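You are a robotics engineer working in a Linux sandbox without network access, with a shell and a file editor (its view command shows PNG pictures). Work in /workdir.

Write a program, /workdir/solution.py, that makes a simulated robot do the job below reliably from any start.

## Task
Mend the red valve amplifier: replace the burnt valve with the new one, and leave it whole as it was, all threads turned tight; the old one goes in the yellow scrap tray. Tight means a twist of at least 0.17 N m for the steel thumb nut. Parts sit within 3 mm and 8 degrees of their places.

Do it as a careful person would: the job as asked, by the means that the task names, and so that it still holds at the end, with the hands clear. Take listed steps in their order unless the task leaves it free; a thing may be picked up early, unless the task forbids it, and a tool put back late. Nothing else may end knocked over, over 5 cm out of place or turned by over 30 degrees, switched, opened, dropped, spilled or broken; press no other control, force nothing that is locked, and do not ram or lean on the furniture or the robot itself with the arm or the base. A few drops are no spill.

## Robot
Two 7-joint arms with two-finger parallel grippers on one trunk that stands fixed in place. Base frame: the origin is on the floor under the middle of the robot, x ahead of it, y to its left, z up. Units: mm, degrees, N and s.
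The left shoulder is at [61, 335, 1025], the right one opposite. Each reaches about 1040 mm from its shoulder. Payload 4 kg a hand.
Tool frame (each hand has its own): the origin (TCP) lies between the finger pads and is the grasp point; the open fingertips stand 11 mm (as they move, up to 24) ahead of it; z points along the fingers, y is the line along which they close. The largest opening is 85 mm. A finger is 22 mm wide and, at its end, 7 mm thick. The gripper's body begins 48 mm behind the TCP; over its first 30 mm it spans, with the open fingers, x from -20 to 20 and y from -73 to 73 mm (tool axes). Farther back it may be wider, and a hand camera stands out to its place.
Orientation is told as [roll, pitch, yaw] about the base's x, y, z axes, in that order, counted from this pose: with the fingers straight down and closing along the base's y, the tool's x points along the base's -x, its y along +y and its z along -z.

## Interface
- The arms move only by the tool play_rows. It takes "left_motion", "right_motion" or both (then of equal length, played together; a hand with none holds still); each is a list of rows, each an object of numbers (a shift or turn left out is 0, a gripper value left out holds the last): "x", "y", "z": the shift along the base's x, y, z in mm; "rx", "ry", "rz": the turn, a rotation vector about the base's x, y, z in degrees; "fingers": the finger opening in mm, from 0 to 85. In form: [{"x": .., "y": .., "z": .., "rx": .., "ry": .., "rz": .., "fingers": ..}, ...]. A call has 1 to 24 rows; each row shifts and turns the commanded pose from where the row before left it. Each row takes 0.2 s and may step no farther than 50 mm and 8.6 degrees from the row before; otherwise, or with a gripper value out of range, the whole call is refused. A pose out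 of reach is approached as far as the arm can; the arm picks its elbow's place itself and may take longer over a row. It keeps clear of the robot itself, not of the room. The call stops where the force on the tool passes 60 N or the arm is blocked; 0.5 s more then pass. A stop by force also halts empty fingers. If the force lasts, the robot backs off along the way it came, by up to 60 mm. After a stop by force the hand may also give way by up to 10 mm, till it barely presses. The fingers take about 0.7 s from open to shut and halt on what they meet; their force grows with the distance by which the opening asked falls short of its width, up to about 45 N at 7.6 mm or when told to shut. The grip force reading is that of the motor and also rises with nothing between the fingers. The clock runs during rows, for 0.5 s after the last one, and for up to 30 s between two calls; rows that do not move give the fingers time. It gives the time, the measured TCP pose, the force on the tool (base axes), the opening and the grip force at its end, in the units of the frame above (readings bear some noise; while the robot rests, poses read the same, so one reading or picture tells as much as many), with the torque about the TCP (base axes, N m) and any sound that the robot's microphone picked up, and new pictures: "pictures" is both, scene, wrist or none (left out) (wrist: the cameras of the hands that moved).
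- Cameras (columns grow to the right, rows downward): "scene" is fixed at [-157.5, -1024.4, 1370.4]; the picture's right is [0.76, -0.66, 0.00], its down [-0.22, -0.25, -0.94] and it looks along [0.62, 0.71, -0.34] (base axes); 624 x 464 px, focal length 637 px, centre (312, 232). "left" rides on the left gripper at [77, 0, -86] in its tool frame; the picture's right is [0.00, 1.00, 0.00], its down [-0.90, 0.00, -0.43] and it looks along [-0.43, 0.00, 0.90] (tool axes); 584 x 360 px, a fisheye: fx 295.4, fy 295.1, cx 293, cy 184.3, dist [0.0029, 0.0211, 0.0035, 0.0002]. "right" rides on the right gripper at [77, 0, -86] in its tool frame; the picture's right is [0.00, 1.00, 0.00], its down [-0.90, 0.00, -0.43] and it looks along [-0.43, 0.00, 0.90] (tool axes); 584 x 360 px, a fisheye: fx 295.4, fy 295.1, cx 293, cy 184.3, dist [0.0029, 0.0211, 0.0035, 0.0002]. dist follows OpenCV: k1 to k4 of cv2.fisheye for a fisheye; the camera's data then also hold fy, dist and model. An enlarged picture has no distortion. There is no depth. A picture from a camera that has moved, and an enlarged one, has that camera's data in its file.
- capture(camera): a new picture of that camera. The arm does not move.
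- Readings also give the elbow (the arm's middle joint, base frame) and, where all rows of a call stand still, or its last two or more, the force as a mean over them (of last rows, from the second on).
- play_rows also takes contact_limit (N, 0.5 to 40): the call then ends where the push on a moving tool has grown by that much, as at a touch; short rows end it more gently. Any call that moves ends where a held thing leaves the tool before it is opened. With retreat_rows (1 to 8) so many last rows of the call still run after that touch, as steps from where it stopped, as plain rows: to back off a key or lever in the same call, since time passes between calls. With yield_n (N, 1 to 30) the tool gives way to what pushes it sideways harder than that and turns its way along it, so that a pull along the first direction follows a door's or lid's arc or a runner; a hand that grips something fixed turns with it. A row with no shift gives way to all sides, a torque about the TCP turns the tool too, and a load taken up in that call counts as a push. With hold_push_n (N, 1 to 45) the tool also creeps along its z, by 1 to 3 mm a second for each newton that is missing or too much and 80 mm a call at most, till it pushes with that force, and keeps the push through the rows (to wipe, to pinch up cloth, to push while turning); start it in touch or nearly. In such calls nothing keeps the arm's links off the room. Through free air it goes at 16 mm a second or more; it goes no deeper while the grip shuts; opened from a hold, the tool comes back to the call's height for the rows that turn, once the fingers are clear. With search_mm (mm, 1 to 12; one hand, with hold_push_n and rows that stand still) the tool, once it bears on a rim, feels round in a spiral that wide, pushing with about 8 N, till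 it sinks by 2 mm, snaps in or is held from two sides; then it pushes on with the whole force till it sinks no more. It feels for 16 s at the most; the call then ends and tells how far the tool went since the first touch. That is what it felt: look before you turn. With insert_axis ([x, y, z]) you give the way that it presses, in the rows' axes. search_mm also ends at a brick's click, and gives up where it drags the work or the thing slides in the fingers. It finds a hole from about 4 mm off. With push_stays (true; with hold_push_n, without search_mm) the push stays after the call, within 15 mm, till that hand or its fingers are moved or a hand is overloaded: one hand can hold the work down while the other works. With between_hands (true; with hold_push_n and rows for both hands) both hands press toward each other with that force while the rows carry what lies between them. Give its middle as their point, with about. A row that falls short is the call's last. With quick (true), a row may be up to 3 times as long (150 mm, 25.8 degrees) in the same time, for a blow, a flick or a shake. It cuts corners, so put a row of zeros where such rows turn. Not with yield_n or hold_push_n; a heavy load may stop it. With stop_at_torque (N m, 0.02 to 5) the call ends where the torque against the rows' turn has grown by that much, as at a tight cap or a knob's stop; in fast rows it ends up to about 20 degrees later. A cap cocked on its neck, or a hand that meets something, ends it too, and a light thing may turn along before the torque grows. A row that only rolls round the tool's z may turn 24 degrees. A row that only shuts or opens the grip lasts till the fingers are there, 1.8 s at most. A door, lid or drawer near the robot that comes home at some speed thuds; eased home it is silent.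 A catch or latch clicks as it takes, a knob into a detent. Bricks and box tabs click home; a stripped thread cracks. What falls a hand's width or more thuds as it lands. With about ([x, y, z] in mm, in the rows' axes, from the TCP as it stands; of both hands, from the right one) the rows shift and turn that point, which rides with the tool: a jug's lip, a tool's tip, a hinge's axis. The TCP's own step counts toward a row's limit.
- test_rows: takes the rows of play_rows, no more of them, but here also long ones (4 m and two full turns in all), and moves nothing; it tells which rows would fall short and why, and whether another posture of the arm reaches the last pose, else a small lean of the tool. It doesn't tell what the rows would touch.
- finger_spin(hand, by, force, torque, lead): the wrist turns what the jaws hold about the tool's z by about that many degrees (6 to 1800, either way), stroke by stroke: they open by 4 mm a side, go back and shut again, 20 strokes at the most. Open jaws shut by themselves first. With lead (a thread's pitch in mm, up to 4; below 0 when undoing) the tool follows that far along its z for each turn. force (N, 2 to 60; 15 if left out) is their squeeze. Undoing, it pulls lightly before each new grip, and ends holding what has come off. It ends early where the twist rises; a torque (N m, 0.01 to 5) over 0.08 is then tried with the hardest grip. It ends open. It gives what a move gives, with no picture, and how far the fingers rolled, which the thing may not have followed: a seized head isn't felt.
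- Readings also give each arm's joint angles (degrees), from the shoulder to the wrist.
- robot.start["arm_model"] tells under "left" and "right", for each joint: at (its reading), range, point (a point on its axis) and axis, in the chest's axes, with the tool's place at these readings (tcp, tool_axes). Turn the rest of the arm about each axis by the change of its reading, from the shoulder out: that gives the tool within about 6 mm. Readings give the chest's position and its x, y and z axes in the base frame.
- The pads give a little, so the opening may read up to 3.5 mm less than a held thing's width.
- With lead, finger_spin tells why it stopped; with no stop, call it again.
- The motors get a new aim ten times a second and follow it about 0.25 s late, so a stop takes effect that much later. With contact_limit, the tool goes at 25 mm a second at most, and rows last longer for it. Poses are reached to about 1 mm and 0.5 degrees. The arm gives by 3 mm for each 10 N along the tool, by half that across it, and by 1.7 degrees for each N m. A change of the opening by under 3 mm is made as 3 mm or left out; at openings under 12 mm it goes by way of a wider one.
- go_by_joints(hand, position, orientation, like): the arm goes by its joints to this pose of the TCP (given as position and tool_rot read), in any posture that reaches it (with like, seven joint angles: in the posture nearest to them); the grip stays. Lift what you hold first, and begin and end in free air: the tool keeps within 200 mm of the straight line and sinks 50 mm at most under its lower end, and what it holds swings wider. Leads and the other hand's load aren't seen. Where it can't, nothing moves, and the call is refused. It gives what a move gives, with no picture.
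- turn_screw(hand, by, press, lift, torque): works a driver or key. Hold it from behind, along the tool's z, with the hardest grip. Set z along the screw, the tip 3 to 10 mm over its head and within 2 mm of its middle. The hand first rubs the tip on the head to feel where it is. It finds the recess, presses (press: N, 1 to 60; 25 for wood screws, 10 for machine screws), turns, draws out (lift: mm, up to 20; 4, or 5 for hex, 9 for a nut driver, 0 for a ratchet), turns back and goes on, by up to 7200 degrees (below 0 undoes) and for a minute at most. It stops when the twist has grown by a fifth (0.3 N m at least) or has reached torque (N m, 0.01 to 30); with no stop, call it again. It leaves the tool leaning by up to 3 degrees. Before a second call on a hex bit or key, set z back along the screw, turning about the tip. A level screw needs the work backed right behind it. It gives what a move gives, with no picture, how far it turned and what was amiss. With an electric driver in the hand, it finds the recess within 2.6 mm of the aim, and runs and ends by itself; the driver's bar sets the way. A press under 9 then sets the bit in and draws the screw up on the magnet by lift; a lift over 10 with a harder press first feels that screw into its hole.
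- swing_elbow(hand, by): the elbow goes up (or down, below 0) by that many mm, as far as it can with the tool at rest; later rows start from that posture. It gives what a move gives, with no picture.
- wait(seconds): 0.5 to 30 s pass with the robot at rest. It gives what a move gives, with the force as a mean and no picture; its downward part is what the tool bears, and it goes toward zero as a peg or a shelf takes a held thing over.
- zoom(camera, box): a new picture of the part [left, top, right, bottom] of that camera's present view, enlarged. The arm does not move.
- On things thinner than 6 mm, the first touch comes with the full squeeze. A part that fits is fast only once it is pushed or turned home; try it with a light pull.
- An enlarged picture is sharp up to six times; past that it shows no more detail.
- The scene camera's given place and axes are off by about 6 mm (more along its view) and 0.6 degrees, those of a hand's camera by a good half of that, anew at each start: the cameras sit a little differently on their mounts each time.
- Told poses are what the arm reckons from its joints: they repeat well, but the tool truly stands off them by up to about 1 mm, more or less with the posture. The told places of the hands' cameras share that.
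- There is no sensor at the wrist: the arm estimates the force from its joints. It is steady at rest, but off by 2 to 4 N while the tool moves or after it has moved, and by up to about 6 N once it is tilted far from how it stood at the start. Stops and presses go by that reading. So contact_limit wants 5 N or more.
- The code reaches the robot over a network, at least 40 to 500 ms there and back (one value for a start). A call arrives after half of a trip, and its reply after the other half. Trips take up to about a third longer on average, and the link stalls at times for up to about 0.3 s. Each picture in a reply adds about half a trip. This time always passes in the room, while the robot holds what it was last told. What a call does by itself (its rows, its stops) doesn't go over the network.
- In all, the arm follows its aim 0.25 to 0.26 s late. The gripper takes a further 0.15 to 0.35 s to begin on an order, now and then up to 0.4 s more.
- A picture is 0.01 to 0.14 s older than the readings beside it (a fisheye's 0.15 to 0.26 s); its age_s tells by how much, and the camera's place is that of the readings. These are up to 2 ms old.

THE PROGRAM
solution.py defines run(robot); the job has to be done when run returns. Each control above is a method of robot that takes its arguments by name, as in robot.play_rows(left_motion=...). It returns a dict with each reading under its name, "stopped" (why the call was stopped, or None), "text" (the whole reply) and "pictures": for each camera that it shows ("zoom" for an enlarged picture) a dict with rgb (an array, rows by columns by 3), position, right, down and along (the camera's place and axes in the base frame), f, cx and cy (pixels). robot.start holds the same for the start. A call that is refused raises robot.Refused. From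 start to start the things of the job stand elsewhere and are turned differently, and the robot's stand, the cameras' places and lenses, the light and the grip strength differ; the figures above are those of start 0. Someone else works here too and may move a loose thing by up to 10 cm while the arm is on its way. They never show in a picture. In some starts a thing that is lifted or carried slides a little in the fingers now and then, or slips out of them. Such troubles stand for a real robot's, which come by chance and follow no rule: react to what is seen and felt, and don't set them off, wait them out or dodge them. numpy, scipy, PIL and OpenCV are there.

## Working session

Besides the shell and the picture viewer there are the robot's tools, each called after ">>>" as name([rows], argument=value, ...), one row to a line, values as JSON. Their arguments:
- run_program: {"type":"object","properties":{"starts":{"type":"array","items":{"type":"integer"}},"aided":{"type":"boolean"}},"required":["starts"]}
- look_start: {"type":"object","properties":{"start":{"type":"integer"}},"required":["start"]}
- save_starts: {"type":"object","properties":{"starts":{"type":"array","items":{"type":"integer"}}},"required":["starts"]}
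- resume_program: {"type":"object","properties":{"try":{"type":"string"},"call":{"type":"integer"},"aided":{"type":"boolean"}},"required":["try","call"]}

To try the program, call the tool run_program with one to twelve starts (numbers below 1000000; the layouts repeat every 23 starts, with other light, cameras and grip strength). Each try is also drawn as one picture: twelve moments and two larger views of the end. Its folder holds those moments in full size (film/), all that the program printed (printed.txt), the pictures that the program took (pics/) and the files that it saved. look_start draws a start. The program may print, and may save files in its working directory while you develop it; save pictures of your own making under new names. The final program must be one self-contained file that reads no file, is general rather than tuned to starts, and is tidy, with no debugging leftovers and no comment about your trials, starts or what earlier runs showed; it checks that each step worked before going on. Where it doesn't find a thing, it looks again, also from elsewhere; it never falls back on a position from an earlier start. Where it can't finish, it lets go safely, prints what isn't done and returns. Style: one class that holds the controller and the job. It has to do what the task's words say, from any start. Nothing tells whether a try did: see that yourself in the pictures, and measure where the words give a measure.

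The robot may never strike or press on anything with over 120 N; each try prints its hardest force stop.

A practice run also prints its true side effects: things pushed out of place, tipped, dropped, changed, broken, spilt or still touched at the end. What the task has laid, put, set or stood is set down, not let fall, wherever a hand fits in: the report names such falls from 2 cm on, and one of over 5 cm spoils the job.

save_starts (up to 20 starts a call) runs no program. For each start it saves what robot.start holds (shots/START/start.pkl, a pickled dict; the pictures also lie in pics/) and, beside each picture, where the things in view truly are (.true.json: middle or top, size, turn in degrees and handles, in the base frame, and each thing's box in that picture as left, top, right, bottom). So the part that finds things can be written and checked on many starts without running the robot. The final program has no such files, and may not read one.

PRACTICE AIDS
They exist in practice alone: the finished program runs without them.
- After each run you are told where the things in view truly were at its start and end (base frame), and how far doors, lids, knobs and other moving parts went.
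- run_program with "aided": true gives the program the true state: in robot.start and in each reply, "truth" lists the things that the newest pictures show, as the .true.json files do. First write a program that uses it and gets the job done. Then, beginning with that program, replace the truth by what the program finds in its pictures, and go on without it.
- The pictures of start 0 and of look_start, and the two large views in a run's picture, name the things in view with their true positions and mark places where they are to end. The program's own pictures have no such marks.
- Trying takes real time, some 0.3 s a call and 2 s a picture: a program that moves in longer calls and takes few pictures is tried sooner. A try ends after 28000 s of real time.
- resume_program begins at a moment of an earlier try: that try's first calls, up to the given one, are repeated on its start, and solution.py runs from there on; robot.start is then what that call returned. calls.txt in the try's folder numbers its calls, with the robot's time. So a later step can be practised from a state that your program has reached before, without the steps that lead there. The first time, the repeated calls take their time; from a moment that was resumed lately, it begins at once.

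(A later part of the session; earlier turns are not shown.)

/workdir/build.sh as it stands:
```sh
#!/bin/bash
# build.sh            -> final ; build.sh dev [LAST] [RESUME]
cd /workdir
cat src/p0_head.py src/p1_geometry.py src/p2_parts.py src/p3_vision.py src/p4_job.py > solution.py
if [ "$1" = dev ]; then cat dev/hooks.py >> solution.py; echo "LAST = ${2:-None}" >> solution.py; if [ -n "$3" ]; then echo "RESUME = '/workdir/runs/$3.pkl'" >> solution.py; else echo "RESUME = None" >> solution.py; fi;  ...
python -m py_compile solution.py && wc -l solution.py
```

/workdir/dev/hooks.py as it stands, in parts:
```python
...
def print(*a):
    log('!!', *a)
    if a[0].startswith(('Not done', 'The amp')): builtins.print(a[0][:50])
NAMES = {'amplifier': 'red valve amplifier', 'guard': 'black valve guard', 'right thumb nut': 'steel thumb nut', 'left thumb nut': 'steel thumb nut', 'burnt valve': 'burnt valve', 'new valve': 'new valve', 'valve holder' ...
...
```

```bash
cd /workdir && sed -i 's/    if a\[0\].startswith/    if str(a[0]).startswith/' dev/hooks.py; for k in 76 167 175; do echo "--- $k"; grep -n -B16 '^!! CRASH' runs/033_start$k/log.txt | cut -c1-250; done; for k in 92 109 160 162 171 179 182; do echo "$k: $(grep -c '^!!' runs/033_start$k/log.txt) $(grep '^!!' runs/033_start$k/log.txt | tr '\n' ';' | cut -c1-300)"; done
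```

```text
--- 76
81-    stop in row 4 (right hand): touch [613.3 -17.1 858.5] [0.5, 2.3, -3.1] 782.8
82-    stop in row 4 (right hand): touch [613.1 -17.2 858.5] [-0.3, 2.2, -1.2] 784.3
83-  lowered new valve 5.2 [611.2  -7.  797.2] joints [-17.  83. -84.  65.  40.  66.  68.] t 784.3
84-    heard snap 789.0
85-  release new valve [610.9  -7.7 836.3] F [-3.5, -1.0, 18.3]
86-== fit_guard [] t 792.4 cpu 26 wall 914
87-  spot amplifier r25 right views [57, 58] True [0.84] at [627.4  44.9 798.6] err [ 0.4 -0.1 -0.4] yaw -75.0/-75.0 tilt 0.0/0 cpu 0.2
88-  spot guard r25 right views [59, 60] True [0.93] at [ 644.4 -575.4  793.9] err [ 0.4 -1.4 -0.1] yaw -30.1/-30.0 tilt 0.1/0 cpu 0.1
89-  grasp guard right lean 0 camera below h 54 tool lean 0 cpu 0.0
90-  check guard view 61 [0.85] at [ 644.4 -575.4  793.9] err [ 0.4 -1.4 -0.1] yaw -30.1/-30.0 tilt 0.1/0
91-  lift guard right strokes 0 width 56.0 force 32.8 joints [-34.  59. -27.  59.  25.  67. -21.] t 824.6
92-  inspect guard view 62 [0.88, 0.9, 0.64, 0.36, 0.27, 0.26, 0.9] change [0. 0. 0. 0. 0. 0.] 
93-     was at [599.   36.5 939. ] err [ 1.  -1.5  0. ] yaw -74.8/-74.0 tilt 0.1/0 
94-     now at [599.   36.5 939. ] err [ 1.  -1.5  0. ] yaw -74.8/-74.0 tilt 0.1/0
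95-  check amplifier view 63 [0.52] at [627.4  44.9 798.6] err [ 0.4 -0.1 -0.4] yaw -75.0/-75.0 tilt 0.0/0
96-!! the amplifier seems to have been moved
97:!! CRASH Traceback (most recent call last):
--- 167
94-     was at [585.7 -43.9 897.2] err [-0.3  0.1  0.2] yaw -4.0/176.0 tilt 0.1/1 
95-     now at [585.7 -43.9 897.2] err [-0.3  0.1  0.2] yaw -4.0/176.0 tilt 0.1/1
96-  check amplifier view 60 [0.89] at [605.1   7.  798.8] err [ 0.1  0.  -0.2] yaw -79.1/-79.0 tilt 0.0/0
97-    stop in row 8 (right hand): touch [573.7 -42.9 861.9] [-2.1, 1.1, 2.6] 801.2
98-    stop in row 5 (right hand): touch [573.7 -42.7 859.1] [-1.8, 1.1, -0.9] 802.8
99-    stop in row 5 (right hand): touch [573.9 -42.9 859.2] [-1.7, 0.6, 1.7] 804.4
100-  lowered new valve 5.5 [585.4 -43.6 797.3] joints [  7.  62. -66. 109. 110.  81.  56.] t 804.4
101-    heard snap 809.0
102-  release new valve [585.6 -43.5 836.3] F [-5.6, -2.3, 22.7]
103-== fit_guard [] t 812.3 cpu 27 wall 974
104-  spot amplifier r25 right views [61, 62] True [0.82] at [605.3   6.9 798.6] err [ 0.3 -0.1 -0.4] yaw -79.1/-79.0 tilt 0.0/0 cpu 0.2
105-  spot guard r25 right views [63, 64] True [0.89] at [ 693.1 -472.6  793.5] err [ 1.1 -0.6 -0.5] yaw -120.1/-120.0 tilt 0.1/0 cpu 0.1
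106-  grasp guard right lean 0 camera below h 54 tool lean 0 cpu 0.0
107-  check guard view 65 [0.94] at [ 693.1 -472.6  793.5] err [ 1.1 -0.6 -0.5] yaw -120.1/-120.0 tilt 0.1/0
108-    stop in row 4 (right hand): touch [ 694.5 -473.   854.4] [-2.8, -0.1, 2.0] 842.7
109-!! the fingers met something on their way down to the guard
110:!! CRASH Traceback (most recent call last):
--- 175
77-     was at [615.5 -69.7 897.5] err [0.5 0.3 0.5] yaw 97.8/-108.0 tilt 0.3/0 
78-     now at [615.5 -69.7 897.5] err [0.5 0.3 0.5] yaw 97.8/-108.0 tilt 0.3/0
79-  check amplifier view 55 [0.88] at [637.5 -20.7 799.1] err [-0.5  0.3  0.1] yaw -81.8/-82.0 tilt 0.0/0
80-    stop in row 8 (right hand): touch [615.2 -70.7 866.7] [0.3, 0.6, 3.0] 727.2
81-    stop in row 5 (right hand): touch [615.6 -70.8 864.2] [-0.8, 1.0, -0.5] 728.7
82-    stop in row 4 (right hand): touch [615.5 -70.3 864.1] [-1.4, 1.0, 1.3] 730.1
83-  lowered new valve 5.3 [615.4 -70.3 797.6] joints [   9.   56.  -39.   61.   34.   73. -126.] t 730.1
84-    heard snap 734.7
85-  release new valve [615.5 -70.4 836.4] F [-7.1, -4.1, 21.2]
86-== fit_guard [] t 737.9 cpu 23 wall 872
87-  spot amplifier r25 right views [56, 57] True [0.83] at [637.8 -21.2 799.2] err [-0.2 -0.2  0.2] yaw -81.9/-82.0 tilt 0.0/0 cpu 0.2
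88-  spot guard r25 right views [58, 59] True [0.88] at [ 688.1 -502.1  793.9] err [ 1.1 -0.1 -0.1] yaw -135.5/-135.0 tilt 0.3/0 cpu 0.1
89-  grasp guard right lean 0 camera below h 54 tool lean 0 cpu 0.0
90-  check guard view 60 [0.95] at [ 688.1 -502.1  793.9] err [ 1.1 -0.1 -0.1] yaw -135.5/-135.0 tilt 0.3/0
91-    stop in row 3 (right hand): touch [ 688.7 -501.9  854.9] [-1.8, 1.3, 2.5] 765.4
92-!! the fingers met something on their way down to the guard
93:!! CRASH Traceback (most recent call last):
92: 1 !! The amplifier is mended.;
109: 1 !! The amplifier is mended.;
160: 1 !! The amplifier is mended.;
162: 1 !! The amplifier is mended.;
171: 1 !! The amplifier is mended.;
179: 1 !! The amplifier is mended.;
182: 1 !! The amplifier is mended.;
```

```bash
cd /workdir && ./build.sh dev && grep -n "str(a\[0\])" solution.py
```

```text
1475 solution.py
1373:    if str(a[0]).startswith(('Not done', 'The amp')): builtins.print(a[0][:50])
```

>>> run_program(starts=[76,85,164,167,175,184,185,186,188,189,190,193], aided=true)

```text
start 76: the program ran to its end; ended at 1452 s after 596 calls; force stops 0; side effects: none; picture: runs/034_start76/film.png
truly, at the start (base frame, mm): red valve amplifier middle [627.0, 45.0, 799.0], turned -75.0 degrees; black valve guard middle [599.0, 37.0, 840.0], turned -75.0 degrees; small valve middle [583.0, 95.0, 828.0], turned -75.0 degrees; small valve middle [593.0, 57.0, 828.0], turned -75.0 degrees; new valve middle [549.0, -308.0, 766.0], turned 8.0 degrees; steel thumb nut middle [566.0, 159.0, 807.0], turned -75.0 degrees; steel thumb nut middle [632.0, -84.0, 807.0], turned -75.0 degrees; burnt valve middle [611.0, -7.0, 837.0], turned -75.0 degrees; yellow scrap tray top [871.0, 203.0, 754.0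], turned -72.0 degrees; wooden valve holder middle [662.0, -257.0, 762.0], turned -101.0 degrees
truly, at the end (base frame, mm): red valve amplifier middle [627.0, 45.0, 799.0], turned -75.0 degrees; black valve guard middle [599.0, 37.0, 840.0], turned -75.0 degrees; small valve middle [583.0, 95.0, 828.0], turned -75.0 degrees; small valve middle [593.0, 57.0, 828.0], turned -75.0 degrees; new valve middle [611.0, -7.0, 837.0], turned 25.0 degrees; steel thumb nut middle [566.0, 159.0, 807.0], turned -106.0 degrees; steel thumb nut middle [632.0, -84.0, 807.0], turned -79.0 degrees; burnt valve middle [869.0, 202.0, 770.0], turned 42.0 degrees; yellow scrap tray top [871.0, 203.0, 754.0], turned -72.0 degrees; blue cloth middle [668.0, 310.0, 771.0], its own corners [[555.0, 290.0, 751.0], [659.0, 310.0, 751.0], [793.0, 383.0, 752.0], [630.0, 268.0, 754.0]], 18% lying open; wooden valve holder middle [662.0, -257.0, 762.0], turned -101.0 degrees
The amplifier is mended.

start 85: the program ran to its end; ended at 1419 s after 618 calls; force stops 0; side effects: none; picture: runs/034_start85/film.png
truly, at the start (base frame, mm): red valve amplifier middle [698.0, -111.0, 799.0], turned -103.0 degrees; black valve guard middle [669.0, -104.0, 840.0], turned -103.0 degrees; small valve middle [683.0, -46.0, 828.0], turned -103.0 degrees; small valve middle [674.0, -85.0, 828.0], turned -103.0 degrees; new valve middle [577.0, -404.0, 766.0], turned -162.0 degrees; steel thumb nut middle [697.0, 19.0, 807.0], turned -103.0 degrees; steel thumb nut middle [641.0, -227.0, 807.0], turned -103.0 degrees; burnt valve middle [659.0, -149.0, 837.0], turned -103.0 degrees; yellow scrap tray top [854.0, 168.0, 754.0], turned -101.0 degrees; blue cloth middle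 [668.0, 260.0, 771.0], its own corners [[555.0, 240.0, 751.0], [659.0, 260.0, 751.0], [793.0, 333.0, 752.0], [630.0, 218.0, 754.0]], 18% lying open
truly, at the end (base frame, mm): red valve amplifier middle [698.0, -111.0, 799.0], turned -103.0 degrees; black valve guard middle [670.0, -103.0, 840.0], turned -103.0 degrees; small valve middle [683.0, -46.0, 828.0], turned -103.0 degrees; small valve middle [674.0, -85.0, 828.0], turned -103.0 degrees; new valve middle [659.0, -149.0, 837.0], turned 22.0 degrees; steel thumb nut middle [698.0, 19.0, 807.0], turned -18.0 degrees; steel thumb nut middle [641.0, -227.0, 807.0], turned 99.0 degrees; burnt valve middle [852.0, 164.0, 770.0], turned 38.0 degrees; yellow scrap tray top [854.0, 168.0, 754.0], turned -101.0 degrees; wooden valve holder middle [655.0, -361.0, 762.0], turned -103.0 degrees; blue cloth middle [668.0, 260.0, 771.0], its own corners [[555.0, 240.0, 751.0], [659.0, 260.0, 751.0], [793.0, 333.0, 752.0], [630.0, 218.0, 754.0]], 18% lying open
The amplifier is mended.

start 164: the program ran to its end; ended at 2930 s after 1166 calls; force stops 0; side effects: none; picture: runs/034_start164/film.png
truly, at the start (base frame, mm): red valve amplifier middle [627.0, 31.0, 799.0], turned -105.0 degrees; black valve guard middle [599.0, 38.0, 840.0], turned -105.0 degrees; small valve middle [614.0, 96.0, 828.0], turned -105.0 degrees; small valve middle [604.0, 58.0, 828.0], turned -105.0 degrees; new valve middle [713.0, -328.0, 766.0], turned -173.0 degrees; steel thumb nut middle [631.0, 160.0, 807.0], turned -105.0 degrees; steel thumb nut middle [566.0, -83.0, 807.0], turned -105.0 degrees; burnt valve middle [587.0, -6.0, 837.0], turned -105.0 degrees; yellow scrap tray top [871.0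, 199.0, 754.0], turned -85.0 degrees; blue cloth middle [668.0, 310.0, 771.0], its own corners [[555.0, 290.0, 751.0], [659.0, 310.0, 751.0], [793.0, 383.0, 752.0], [630.0, 268.0, 754.0]], 18% lying open; wooden valve holder middle [622.0, -283.0, 762.0], turned -85.0 degrees
truly, at the end (base frame, mm): red valve amplifier middle [627.0, 31.0, 799.0], turned -105.0 degrees; black valve guard middle [599.0, 38.0, 840.0], turned -105.0 degrees; new valve middle [587.0, -6.0, 837.0], turned -13.0 degrees; steel thumb nut middle [632.0, 160.0, 807.0], turned -139.0 degrees; steel thumb nut middle [566.0, -83.0, 807.0], turned 175.0 degrees; burnt valve middle [870.0, 197.0, 770.0], turned 48.0 degrees; yellow scrap tray top [871.0, 199.0, 754.0], turned -85.0 degrees; blue cloth middle [668.0, 310.0, 771.0], its own corners [[555.0, 290.0, 751.0], [659.0, 310.0, 751.0], [793.0, 383.0, 752.0], [630.0, 268.0, 754.0]], 18% lying open; wooden valve holder middle [623.0, -283.0, 762.0], turned -83.0 degrees
The amplifier is mended.

start 167: the program ran to its end; ended at 1412 s after 613 calls; force stops 0; side effects: none; picture: runs/034_start167/film.png
truly, at the start (base frame, mm): red valve amplifier middle [605.0, 7.0, 799.0], turned -79.0 degrees; black valve guard middle [576.0, 2.0, 840.0], turned -79.0 degrees; small valve middle [565.0, 61.0, 828.0], turned -79.0 degrees; small valve middle [572.0, 21.0, 828.0], turned -79.0 degrees; new valve middle [697.0, -208.0, 766.0], turned -92.0 degrees; steel thumb nut middle [552.0, 125.0, 807.0], turned -79.0 degrees; steel thumb nut middle [601.0, -122.0, 807.0], turned -79.0 degrees; burnt valve middle [585.0, -43.0, 837.0], turned -79.0 degrees; yellow scrap tray top [893.0, 279.0, 754.0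], turned -98.0 degrees; blue cloth middle [668.0, 360.0, 771.0], its own corners [[555.0, 340.0, 751.0], [659.0, 360.0, 751.0], [793.0, 433.0, 752.0], [630.0, 318.0, 754.0]], 18% lying open
truly, at the end (base frame, mm): red valve amplifier middle [605.0, 7.0, 799.0], turned -79.0 degrees; black valve guard middle [576.0, 2.0, 840.0], turned -79.0 degrees; small valve middle [564.0, 60.0, 828.0], turned -79.0 degrees; small valve middle [572.0, 21.0, 828.0], turned -79.0 degrees; new valve middle [585.0, -44.0, 837.0], turned 177.0 degrees; steel thumb nut middle [552.0, 125.0, 807.0], turned -111.0 degrees; steel thumb nut middle [600.0, -122.0, 807.0], turned -110.0 degrees; yellow scrap tray top [893.0, 279.0, 754.0], turned -98.0 degrees; blue cloth middle [668.0, 360.0, 771.0], its own corners [[555.0, 340.0, 751.0], [659.0, 360.0, 751.0], [793.0, 433.0, 752.0], [630.0, 318.0, 754.0]], 18% lying open; wooden valve holder middle [620.0, -249.0, 762.0], turned -90.0 degrees
The amplifier is mended.

start 175: the program ran to its end; ended at 1322 s after 567 calls; force stops 0; side effects: none; picture: runs/034_start175/film.png
truly, at the start (base frame, mm): red valve amplifier middle [638.0, -21.0, 799.0], turned -82.0 degrees; black valve guard middle [609.0, -25.0, 840.0], turned -82.0 degrees; small valve middle [600.0, 34.0, 828.0], turned -82.0 degrees; small valve middle [606.0, -6.0, 828.0], turned -82.0 degrees; new valve middle [682.0, -286.0, 803.0], turned -122.0 degrees; steel thumb nut middle [590.0, 99.0, 807.0], turned -82.0 degrees; steel thumb nut middle [627.0, -150.0, 807.0], turned -82.0 degrees; burnt valve middle [615.0, -71.0, 837.0], turned -82.0 degrees; yellow scrap tray top [883.0, 192.0, 754.0], turned -83.0 degrees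; wooden valve holder middle [682.0, -286.0, 762.0], turned -122.0 degrees
truly, at the end (base frame, mm): red valve amplifier middle [638.0, -21.0, 799.0], turned -82.0 degrees; black valve guard middle [609.0, -24.0, 840.0], turned -82.0 degrees; small valve middle [600.0, 34.0, 828.0], turned -82.0 degrees; small valve middle [606.0, -6.0, 828.0], turned -82.0 degrees; new valve middle [615.0, -71.0, 837.0], turned -107.0 degrees; steel thumb nut middle [590.0, 99.0, 807.0], turned -116.0 degrees; steel thumb nut middle [627.0, -150.0, 807.0], turned -115.0 degrees; burnt valve middle [883.0, 191.0, 770.0], turned 51.0 degrees; yellow scrap tray top [884.0, 192.0, 754.0], turned -83.0 degrees; blue cloth middle [668.0, 310.0, 771.0], its own corners [[555.0, 290.0, 751.0], [659.0, 310.0, 751.0], [793.0, 383.0, 752.0], [630.0, 268.0, 754.0]], 18% lying open; wooden valve holder middle [682.0, -286.0, 762.0], turned -122.0 degrees
The amplifier is mended.

start 184: the program ran to its end; ended at 1320 s after 583 calls; force stops 0; side effects: none; picture: runs/034_start184/film.png
truly, at the start (base frame, mm): red valve amplifier middle [650.0, -24.0, 799.0], turned -92.0 degrees; black valve guard middle [620.0, -23.0, 840.0], turned -92.0 degrees; small valve middle [622.0, 37.0, 828.0], turned -92.0 degrees; small valve middle [621.0, -3.0, 828.0], turned -92.0 degrees; new valve middle [769.0, -408.0, 766.0], turned -32.0 degrees; steel thumb nut middle [625.0, 103.0, 807.0], turned -92.0 degrees; steel thumb nut middle [616.0, -149.0, 807.0], turned -92.0 degrees; burnt valve middle [619.0, -69.0, 837.0], turned -92.0 degrees; yellow scrap tray top [930.0, 194.0, 754.0], turned -111.0 degrees
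truly, at the end (base frame, mm): red valve amplifier middle [650.0, -24.0, 799.0], turned -92.0 degrees; black valve guard middle [621.0, -23.0, 840.0], turned -92.0 degrees; small valve middle [622.0, 37.0, 828.0], turned -92.0 degrees; small valve middle [621.0, -3.0, 828.0], turned -92.0 degrees; new valve middle [619.0, -69.0, 837.0], turned 141.0 degrees; steel thumb nut middle [624.0, 103.0, 807.0], turned -126.0 degrees; steel thumb nut middle [616.0, -149.0, 807.0], turned -126.0 degrees; burnt valve middle [932.0, 188.0, 770.0], turned 82.0 degrees; yellow scrap tray top [930.0, 194.0, 754.0], turned -111.0 degrees; wooden valve holder middle [699.0, -344.0, 762.0], turned -97.0 degrees; blue cloth middle [718.0, 260.0, 771.0], its own corners [[605.0, 240.0, 751.0], [709.0, 260.0, 751.0], [843.0, 333.0, 752.0], [680.0, 218.0, 754.0]], 18% lying open
The amplifier is mended.

start 185: the program ran to its end; ended at 1436 s after 606 calls; force stops 0; side effects: none; picture: runs/034_start185/film.png
truly, at the start (base frame, mm): red valve amplifier middle [690.0, 45.0, 799.0], turned -89.0 degrees; black valve guard middle [661.0, 44.0, 840.0], turned -89.0 degrees; small valve middle [660.0, 104.0, 828.0], turned -89.0 degrees; small valve middle [661.0, 64.0, 828.0], turned -89.0 degrees; new valve middle [675.0, -198.0, 766.0], turned -11.0 degrees; steel thumb nut middle [659.0, 170.0, 807.0], turned -89.0 degrees; steel thumb nut middle [663.0, -82.0, 807.0], turned -89.0 degrees; burnt valve middle [662.0, -2.0, 837.0], turned -89.0 degrees; yellow scrap tray top [940.0, 254.0, 754.0], turned -100.0 degrees
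truly, at the end (base frame, mm): red valve amplifier middle [690.0, 45.0, 799.0], turned -89.0 degrees; black valve guard middle [662.0, 44.0, 840.0], turned -89.0 degrees; small valve middle [660.0, 104.0, 828.0], turned -89.0 degrees; small valve middle [661.0, 64.0, 828.0], turned -89.0 degrees; new valve middle [661.0, -2.0, 837.0], turned -80.0 degrees; steel thumb nut middle [659.0, 170.0, 807.0], turned -120.0 degrees; steel thumb nut middle [663.0, -82.0, 807.0], turned -119.0 degrees; burnt valve middle [940.0, 250.0, 770.0], turned 56.0 degrees; yellow scrap tray top [940.0, 254.0, 754.0], turned -100.0 degrees; blue cloth middle [718.0, 360.0, 771.0], its own corners [[605.0, 340.0, 751.0], [709.0, 360.0, 751.0], [843.0, 433.0, 752.0], [680.0, 318.0, 754.0]], 18% lying open; wooden valve holder middle [638.0, -270.0, 762.0], turned -109.0 degrees
The amplifier is mended.

start 186: the program ran to its end; ended at 5335 s after 2077 calls; force stops 0; side effects: none; picture: runs/034_start186/film.png
truly, at the start (base frame, mm): red valve amplifier middle [654.0, 31.0, 799.0], turned -87.0 degrees; black valve guard middle [625.0, 30.0, 840.0], turned -87.0 degrees; small valve middle [622.0, 90.0, 828.0], turned -87.0 degrees; small valve middle [624.0, 50.0, 828.0], turned -87.0 degrees; new valve middle [730.0, -263.0, 766.0], turned -10.0 degrees; steel thumb nut middle [619.0, 156.0, 807.0], turned -87.0 degrees; steel thumb nut middle [631.0, -96.0, 807.0], turned -87.0 degrees; burnt valve middle [627.0, -16.0, 837.0], turned -87.0 degrees; yellow scrap tray top [851.0, 248.0, 754.0], turned -91.0 degrees; wooden valve holder middle [646.0, -280.0, 762.0], turned -110.0 degrees; blue cloth middle [668.0, 360.0, 771.0], its own corners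 [[555.0, 340.0, 751.0], [659.0, 360.0, 751.0], [793.0, 433.0, 752.0], [630.0, 318.0, 754.0]], 18% lying open
truly, at the end (base frame, mm): red valve amplifier middle [654.0, 31.0, 799.0], turned -87.0 degrees; black valve guard middle [625.0, 31.0, 840.0], turned -87.0 degrees; small valve middle [622.0, 90.0, 828.0], turned -87.0 degrees; small valve middle [624.0, 50.0, 828.0], turned -87.0 degrees; new valve middle [627.0, -16.0, 837.0], turned 39.0 degrees; steel thumb nut middle [927.0, 117.0, 88.0], turned -112.0 degrees; steel thumb nut middle [631.0, -96.0, 807.0], turned 151.0 degrees; burnt valve middle [857.0, 252.0, 770.0], turned 41.0 degrees; yellow scrap tray top [851.0, 248.0, 754.0], turned -91.0 degrees; blue cloth middle [668.0, 360.0, 771.0], its own corners [[555.0, 340.0, 751.0], [659.0, 360.0, 751.0], [793.0, 433.0, 752.0], [630.0, 318.0, 754.0]], 18% lying open; wooden valve holder middle [646.0, -280.0, 762.0], turned -110.0 degrees
Not done: screw the left thumb nut tight

start 188: the program ran to its end; ended at 1437 s after 592 calls; force stops 0; side effects: none; picture: runs/034_start188/film.png
truly, at the start (base frame, mm): red valve amplifier middle [679.0, 57.0, 799.0], turned -75.0 degrees; black valve guard middle [651.0, 50.0, 840.0], turned -75.0 degrees; small valve middle [636.0, 108.0, 828.0], turned -75.0 degrees; small valve middle [646.0, 69.0, 828.0], turned -75.0 degrees; new valve middle [675.0, -319.0, 766.0], turned 62.0 degrees; steel thumb nut middle [619.0, 171.0, 807.0], turned -75.0 degrees; steel thumb nut middle [683.0, -72.0, 807.0], turned -75.0 degrees; burnt valve middle [663.0, 5.0, 837.0], turned -75.0 degrees; yellow scrap tray top [923.0, 189.0, 754.0], turned -88.0 degrees
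truly, at the end (base frame, mm): red valve amplifier middle [679.0, 57.0, 799.0], turned -75.0 degrees; black valve guard middle [652.0, 49.0, 840.0], turned -75.0 degrees; small valve middle [646.0, 69.0, 828.0], turned -75.0 degrees; new valve middle [662.0, 5.0, 837.0], turned -89.0 degrees; steel thumb nut middle [619.0, 171.0, 807.0], turned -110.0 degrees; steel thumb nut middle [683.0, -72.0, 807.0], turned -86.0 degrees; burnt valve middle [926.0, 195.0, 770.0], turned 81.0 degrees; yellow scrap tray top [923.0, 189.0, 754.0], turned -88.0 degrees; blue cloth middle [718.0, 310.0, 771.0], its own corners [[605.0, 290.0, 751.0], [709.0, 310.0, 751.0], [843.0, 383.0, 752.0], [680.0, 268.0, 754.0]], 18% lying open; wooden valve holder middle [754.0, -344.0, 762.0], turned -104.0 degrees
The amplifier is mended.

start 189: the program ran to its end; ended at 1435 s after 596 calls; force stops 0; side effects: none; picture: runs/034_start189/film.png
truly, at the start (base frame, mm): red valve amplifier middle [682.0, 28.0, 799.0], turned -88.0 degrees; black valve guard middle [653.0, 27.0, 840.0], turned -88.0 degrees; small valve middle [650.0, 86.0, 828.0], turned -88.0 degrees; small valve middle [652.0, 47.0, 828.0], turned -88.0 degrees; new valve middle [672.0, -320.0, 766.0], turned -154.0 degrees; steel thumb nut middle [648.0, 152.0, 807.0], turned -88.0 degrees; steel thumb nut middle [658.0, -99.0, 807.0], turned -88.0 degrees; burnt valve middle [655.0, -19.0, 837.0], turned -88.0 degrees; yellow scrap tray top [929.0, 211.0, 754.0], turned -102.0 degrees
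truly, at the end (base frame, mm): red valve amplifier middle [682.0, 28.0, 799.0], turned -88.0 degrees; black valve guard middle [653.0, 26.0, 840.0], turned -88.0 degrees; small valve middle [650.0, 86.0, 828.0], turned -88.0 degrees; small valve middle [652.0, 47.0, 828.0], turned -88.0 degrees; new valve middle [654.0, -20.0, 837.0], turned 25.0 degrees; steel thumb nut middle [648.0, 152.0, 807.0], turned -119.0 degrees; steel thumb nut middle [658.0, -99.0, 807.0], turned -93.0 degrees; burnt valve middle [930.0, 210.0, 770.0], turned 84.0 degrees; yellow scrap tray top [929.0, 211.0, 754.0], turned -102.0 degrees; blue cloth middle [718.0, 310.0, 771.0], its own corners [[605.0, 290.0, 751.0], [709.0, 310.0, 751.0], [843.0, 383.0, 752.0], [680.0, 268.0, 754.0]], 18% lying open; wooden valve holder middle [745.0, -295.0, 762.0], turned -62.0 degrees
The amplifier is mended.

start 190: the program ran to its end; ended at 1582 s after 603 calls; force stops 0; side effects: none; picture: runs/034_start190/film.png
truly, at the start (base frame, mm): red valve amplifier middle [605.0, 7.0, 799.0], turned -79.0 degrees; black valve guard middle [576.0, 2.0, 840.0], turned -79.0 degrees; small valve middle [565.0, 61.0, 828.0], turned -79.0 degrees; small valve middle [572.0, 21.0, 828.0], turned -79.0 degrees; new valve middle [697.0, -208.0, 766.0], turned -92.0 degrees; steel thumb nut middle [552.0, 125.0, 807.0], turned -79.0 degrees; steel thumb nut middle [601.0, -122.0, 807.0], turned -79.0 degrees; burnt valve middle [585.0, -43.0, 837.0], turned -79.0 degrees; yellow scrap tray top [893.0, 279.0, 754.0], turned -98.0 degrees; blue cloth middle [668.0, 360.0, 771.0], its own corners [[555.0, 340.0, 751.0], [659.0, 360.0, 751.0], [793.0, 433.0, 752.0], [630.0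, 318.0, 754.0]], 18% lying open; wooden valve holder middle [650.0, -250.0, 762.0], turned -90.0 degrees
truly, at the end (base frame, mm): red valve amplifier middle [605.0, 7.0, 799.0], turned -79.0 degrees; black valve guard middle [577.0, 2.0, 840.0], turned -79.0 degrees; small valve middle [565.0, 61.0, 828.0], turned -79.0 degrees; small valve middle [573.0, 21.0, 828.0], turned -79.0 degrees; new valve middle [585.0, -43.0, 837.0], turned 176.0 degrees; steel thumb nut middle [552.0, 125.0, 807.0], turned -114.0 degrees; steel thumb nut middle [601.0, -122.0, 807.0], turned -112.0 degrees; burnt valve middle [893.0, 275.0, 770.0], turned 58.0 degrees; yellow scrap tray top [893.0, 279.0, 754.0], turned -98.0 degrees; blue cloth middle [668.0, 360.0, 771.0], its own corners [[555.0, 340.0, 751.0], [659.0, 360.0, 751.0], [793.0, 433.0, 752.0], [630.0, 318.0, 754.0]], 18% lying open; wooden valve holder middle [621.0, -250.0, 762.0], turned -90.0 degrees
The amplifier is mended.

start 193: the program ran to its end; ended at 1445 s after 613 calls; force stops 0; side effects: none; picture: runs/034_start193/film.png
truly, at the start (base frame, mm): red valve amplifier middle [622.0, 44.0, 799.0], turned -77.0 degrees; black valve guard middle [593.0, 37.0, 840.0], turned -77.0 degrees; small valve middle [579.0, 96.0, 828.0], turned -77.0 degrees; small valve middle [588.0, 57.0, 828.0], turned -77.0 degrees; new valve middle [573.0, -220.0, 766.0], turned 66.0 degrees; steel thumb nut middle [565.0, 160.0, 807.0], turned -77.0 degrees; steel thumb nut middle [621.0, -86.0, 807.0], turned -77.0 degrees; burnt valve middle [603.0, -8.0, 837.0], turned -77.0 degrees; yellow scrap tray top [860.0, 292.0, 754.0], turned -91.0 degrees; wooden valve holder middle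 [624.0, -243.0, 762.0], turned -129.0 degrees
truly, at the end (base frame, mm): red valve amplifier middle [622.0, 44.0, 799.0], turned -77.0 degrees; black valve guard middle [594.0, 38.0, 840.0], turned -77.0 degrees; new valve middle [603.0, -8.0, 837.0], turned -78.0 degrees; steel thumb nut middle [565.0, 160.0, 807.0], turned -111.0 degrees; steel thumb nut middle [621.0, -86.0, 807.0], turned -111.0 degrees; burnt valve middle [862.0, 293.0, 769.0], turned 47.0 degrees; yellow scrap tray top [860.0, 292.0, 754.0], turned -91.0 degrees; blue cloth middle [668.0, 360.0, 771.0], its own corners [[555.0, 340.0, 751.0], [659.0, 360.0, 751.0], [793.0, 433.0, 752.0], [630.0, 318.0, 754.0]], 18% lying open; wooden valve holder middle [650.0, -259.0, 762.0], turned -129.0 degrees
The amplifier is mended.
```

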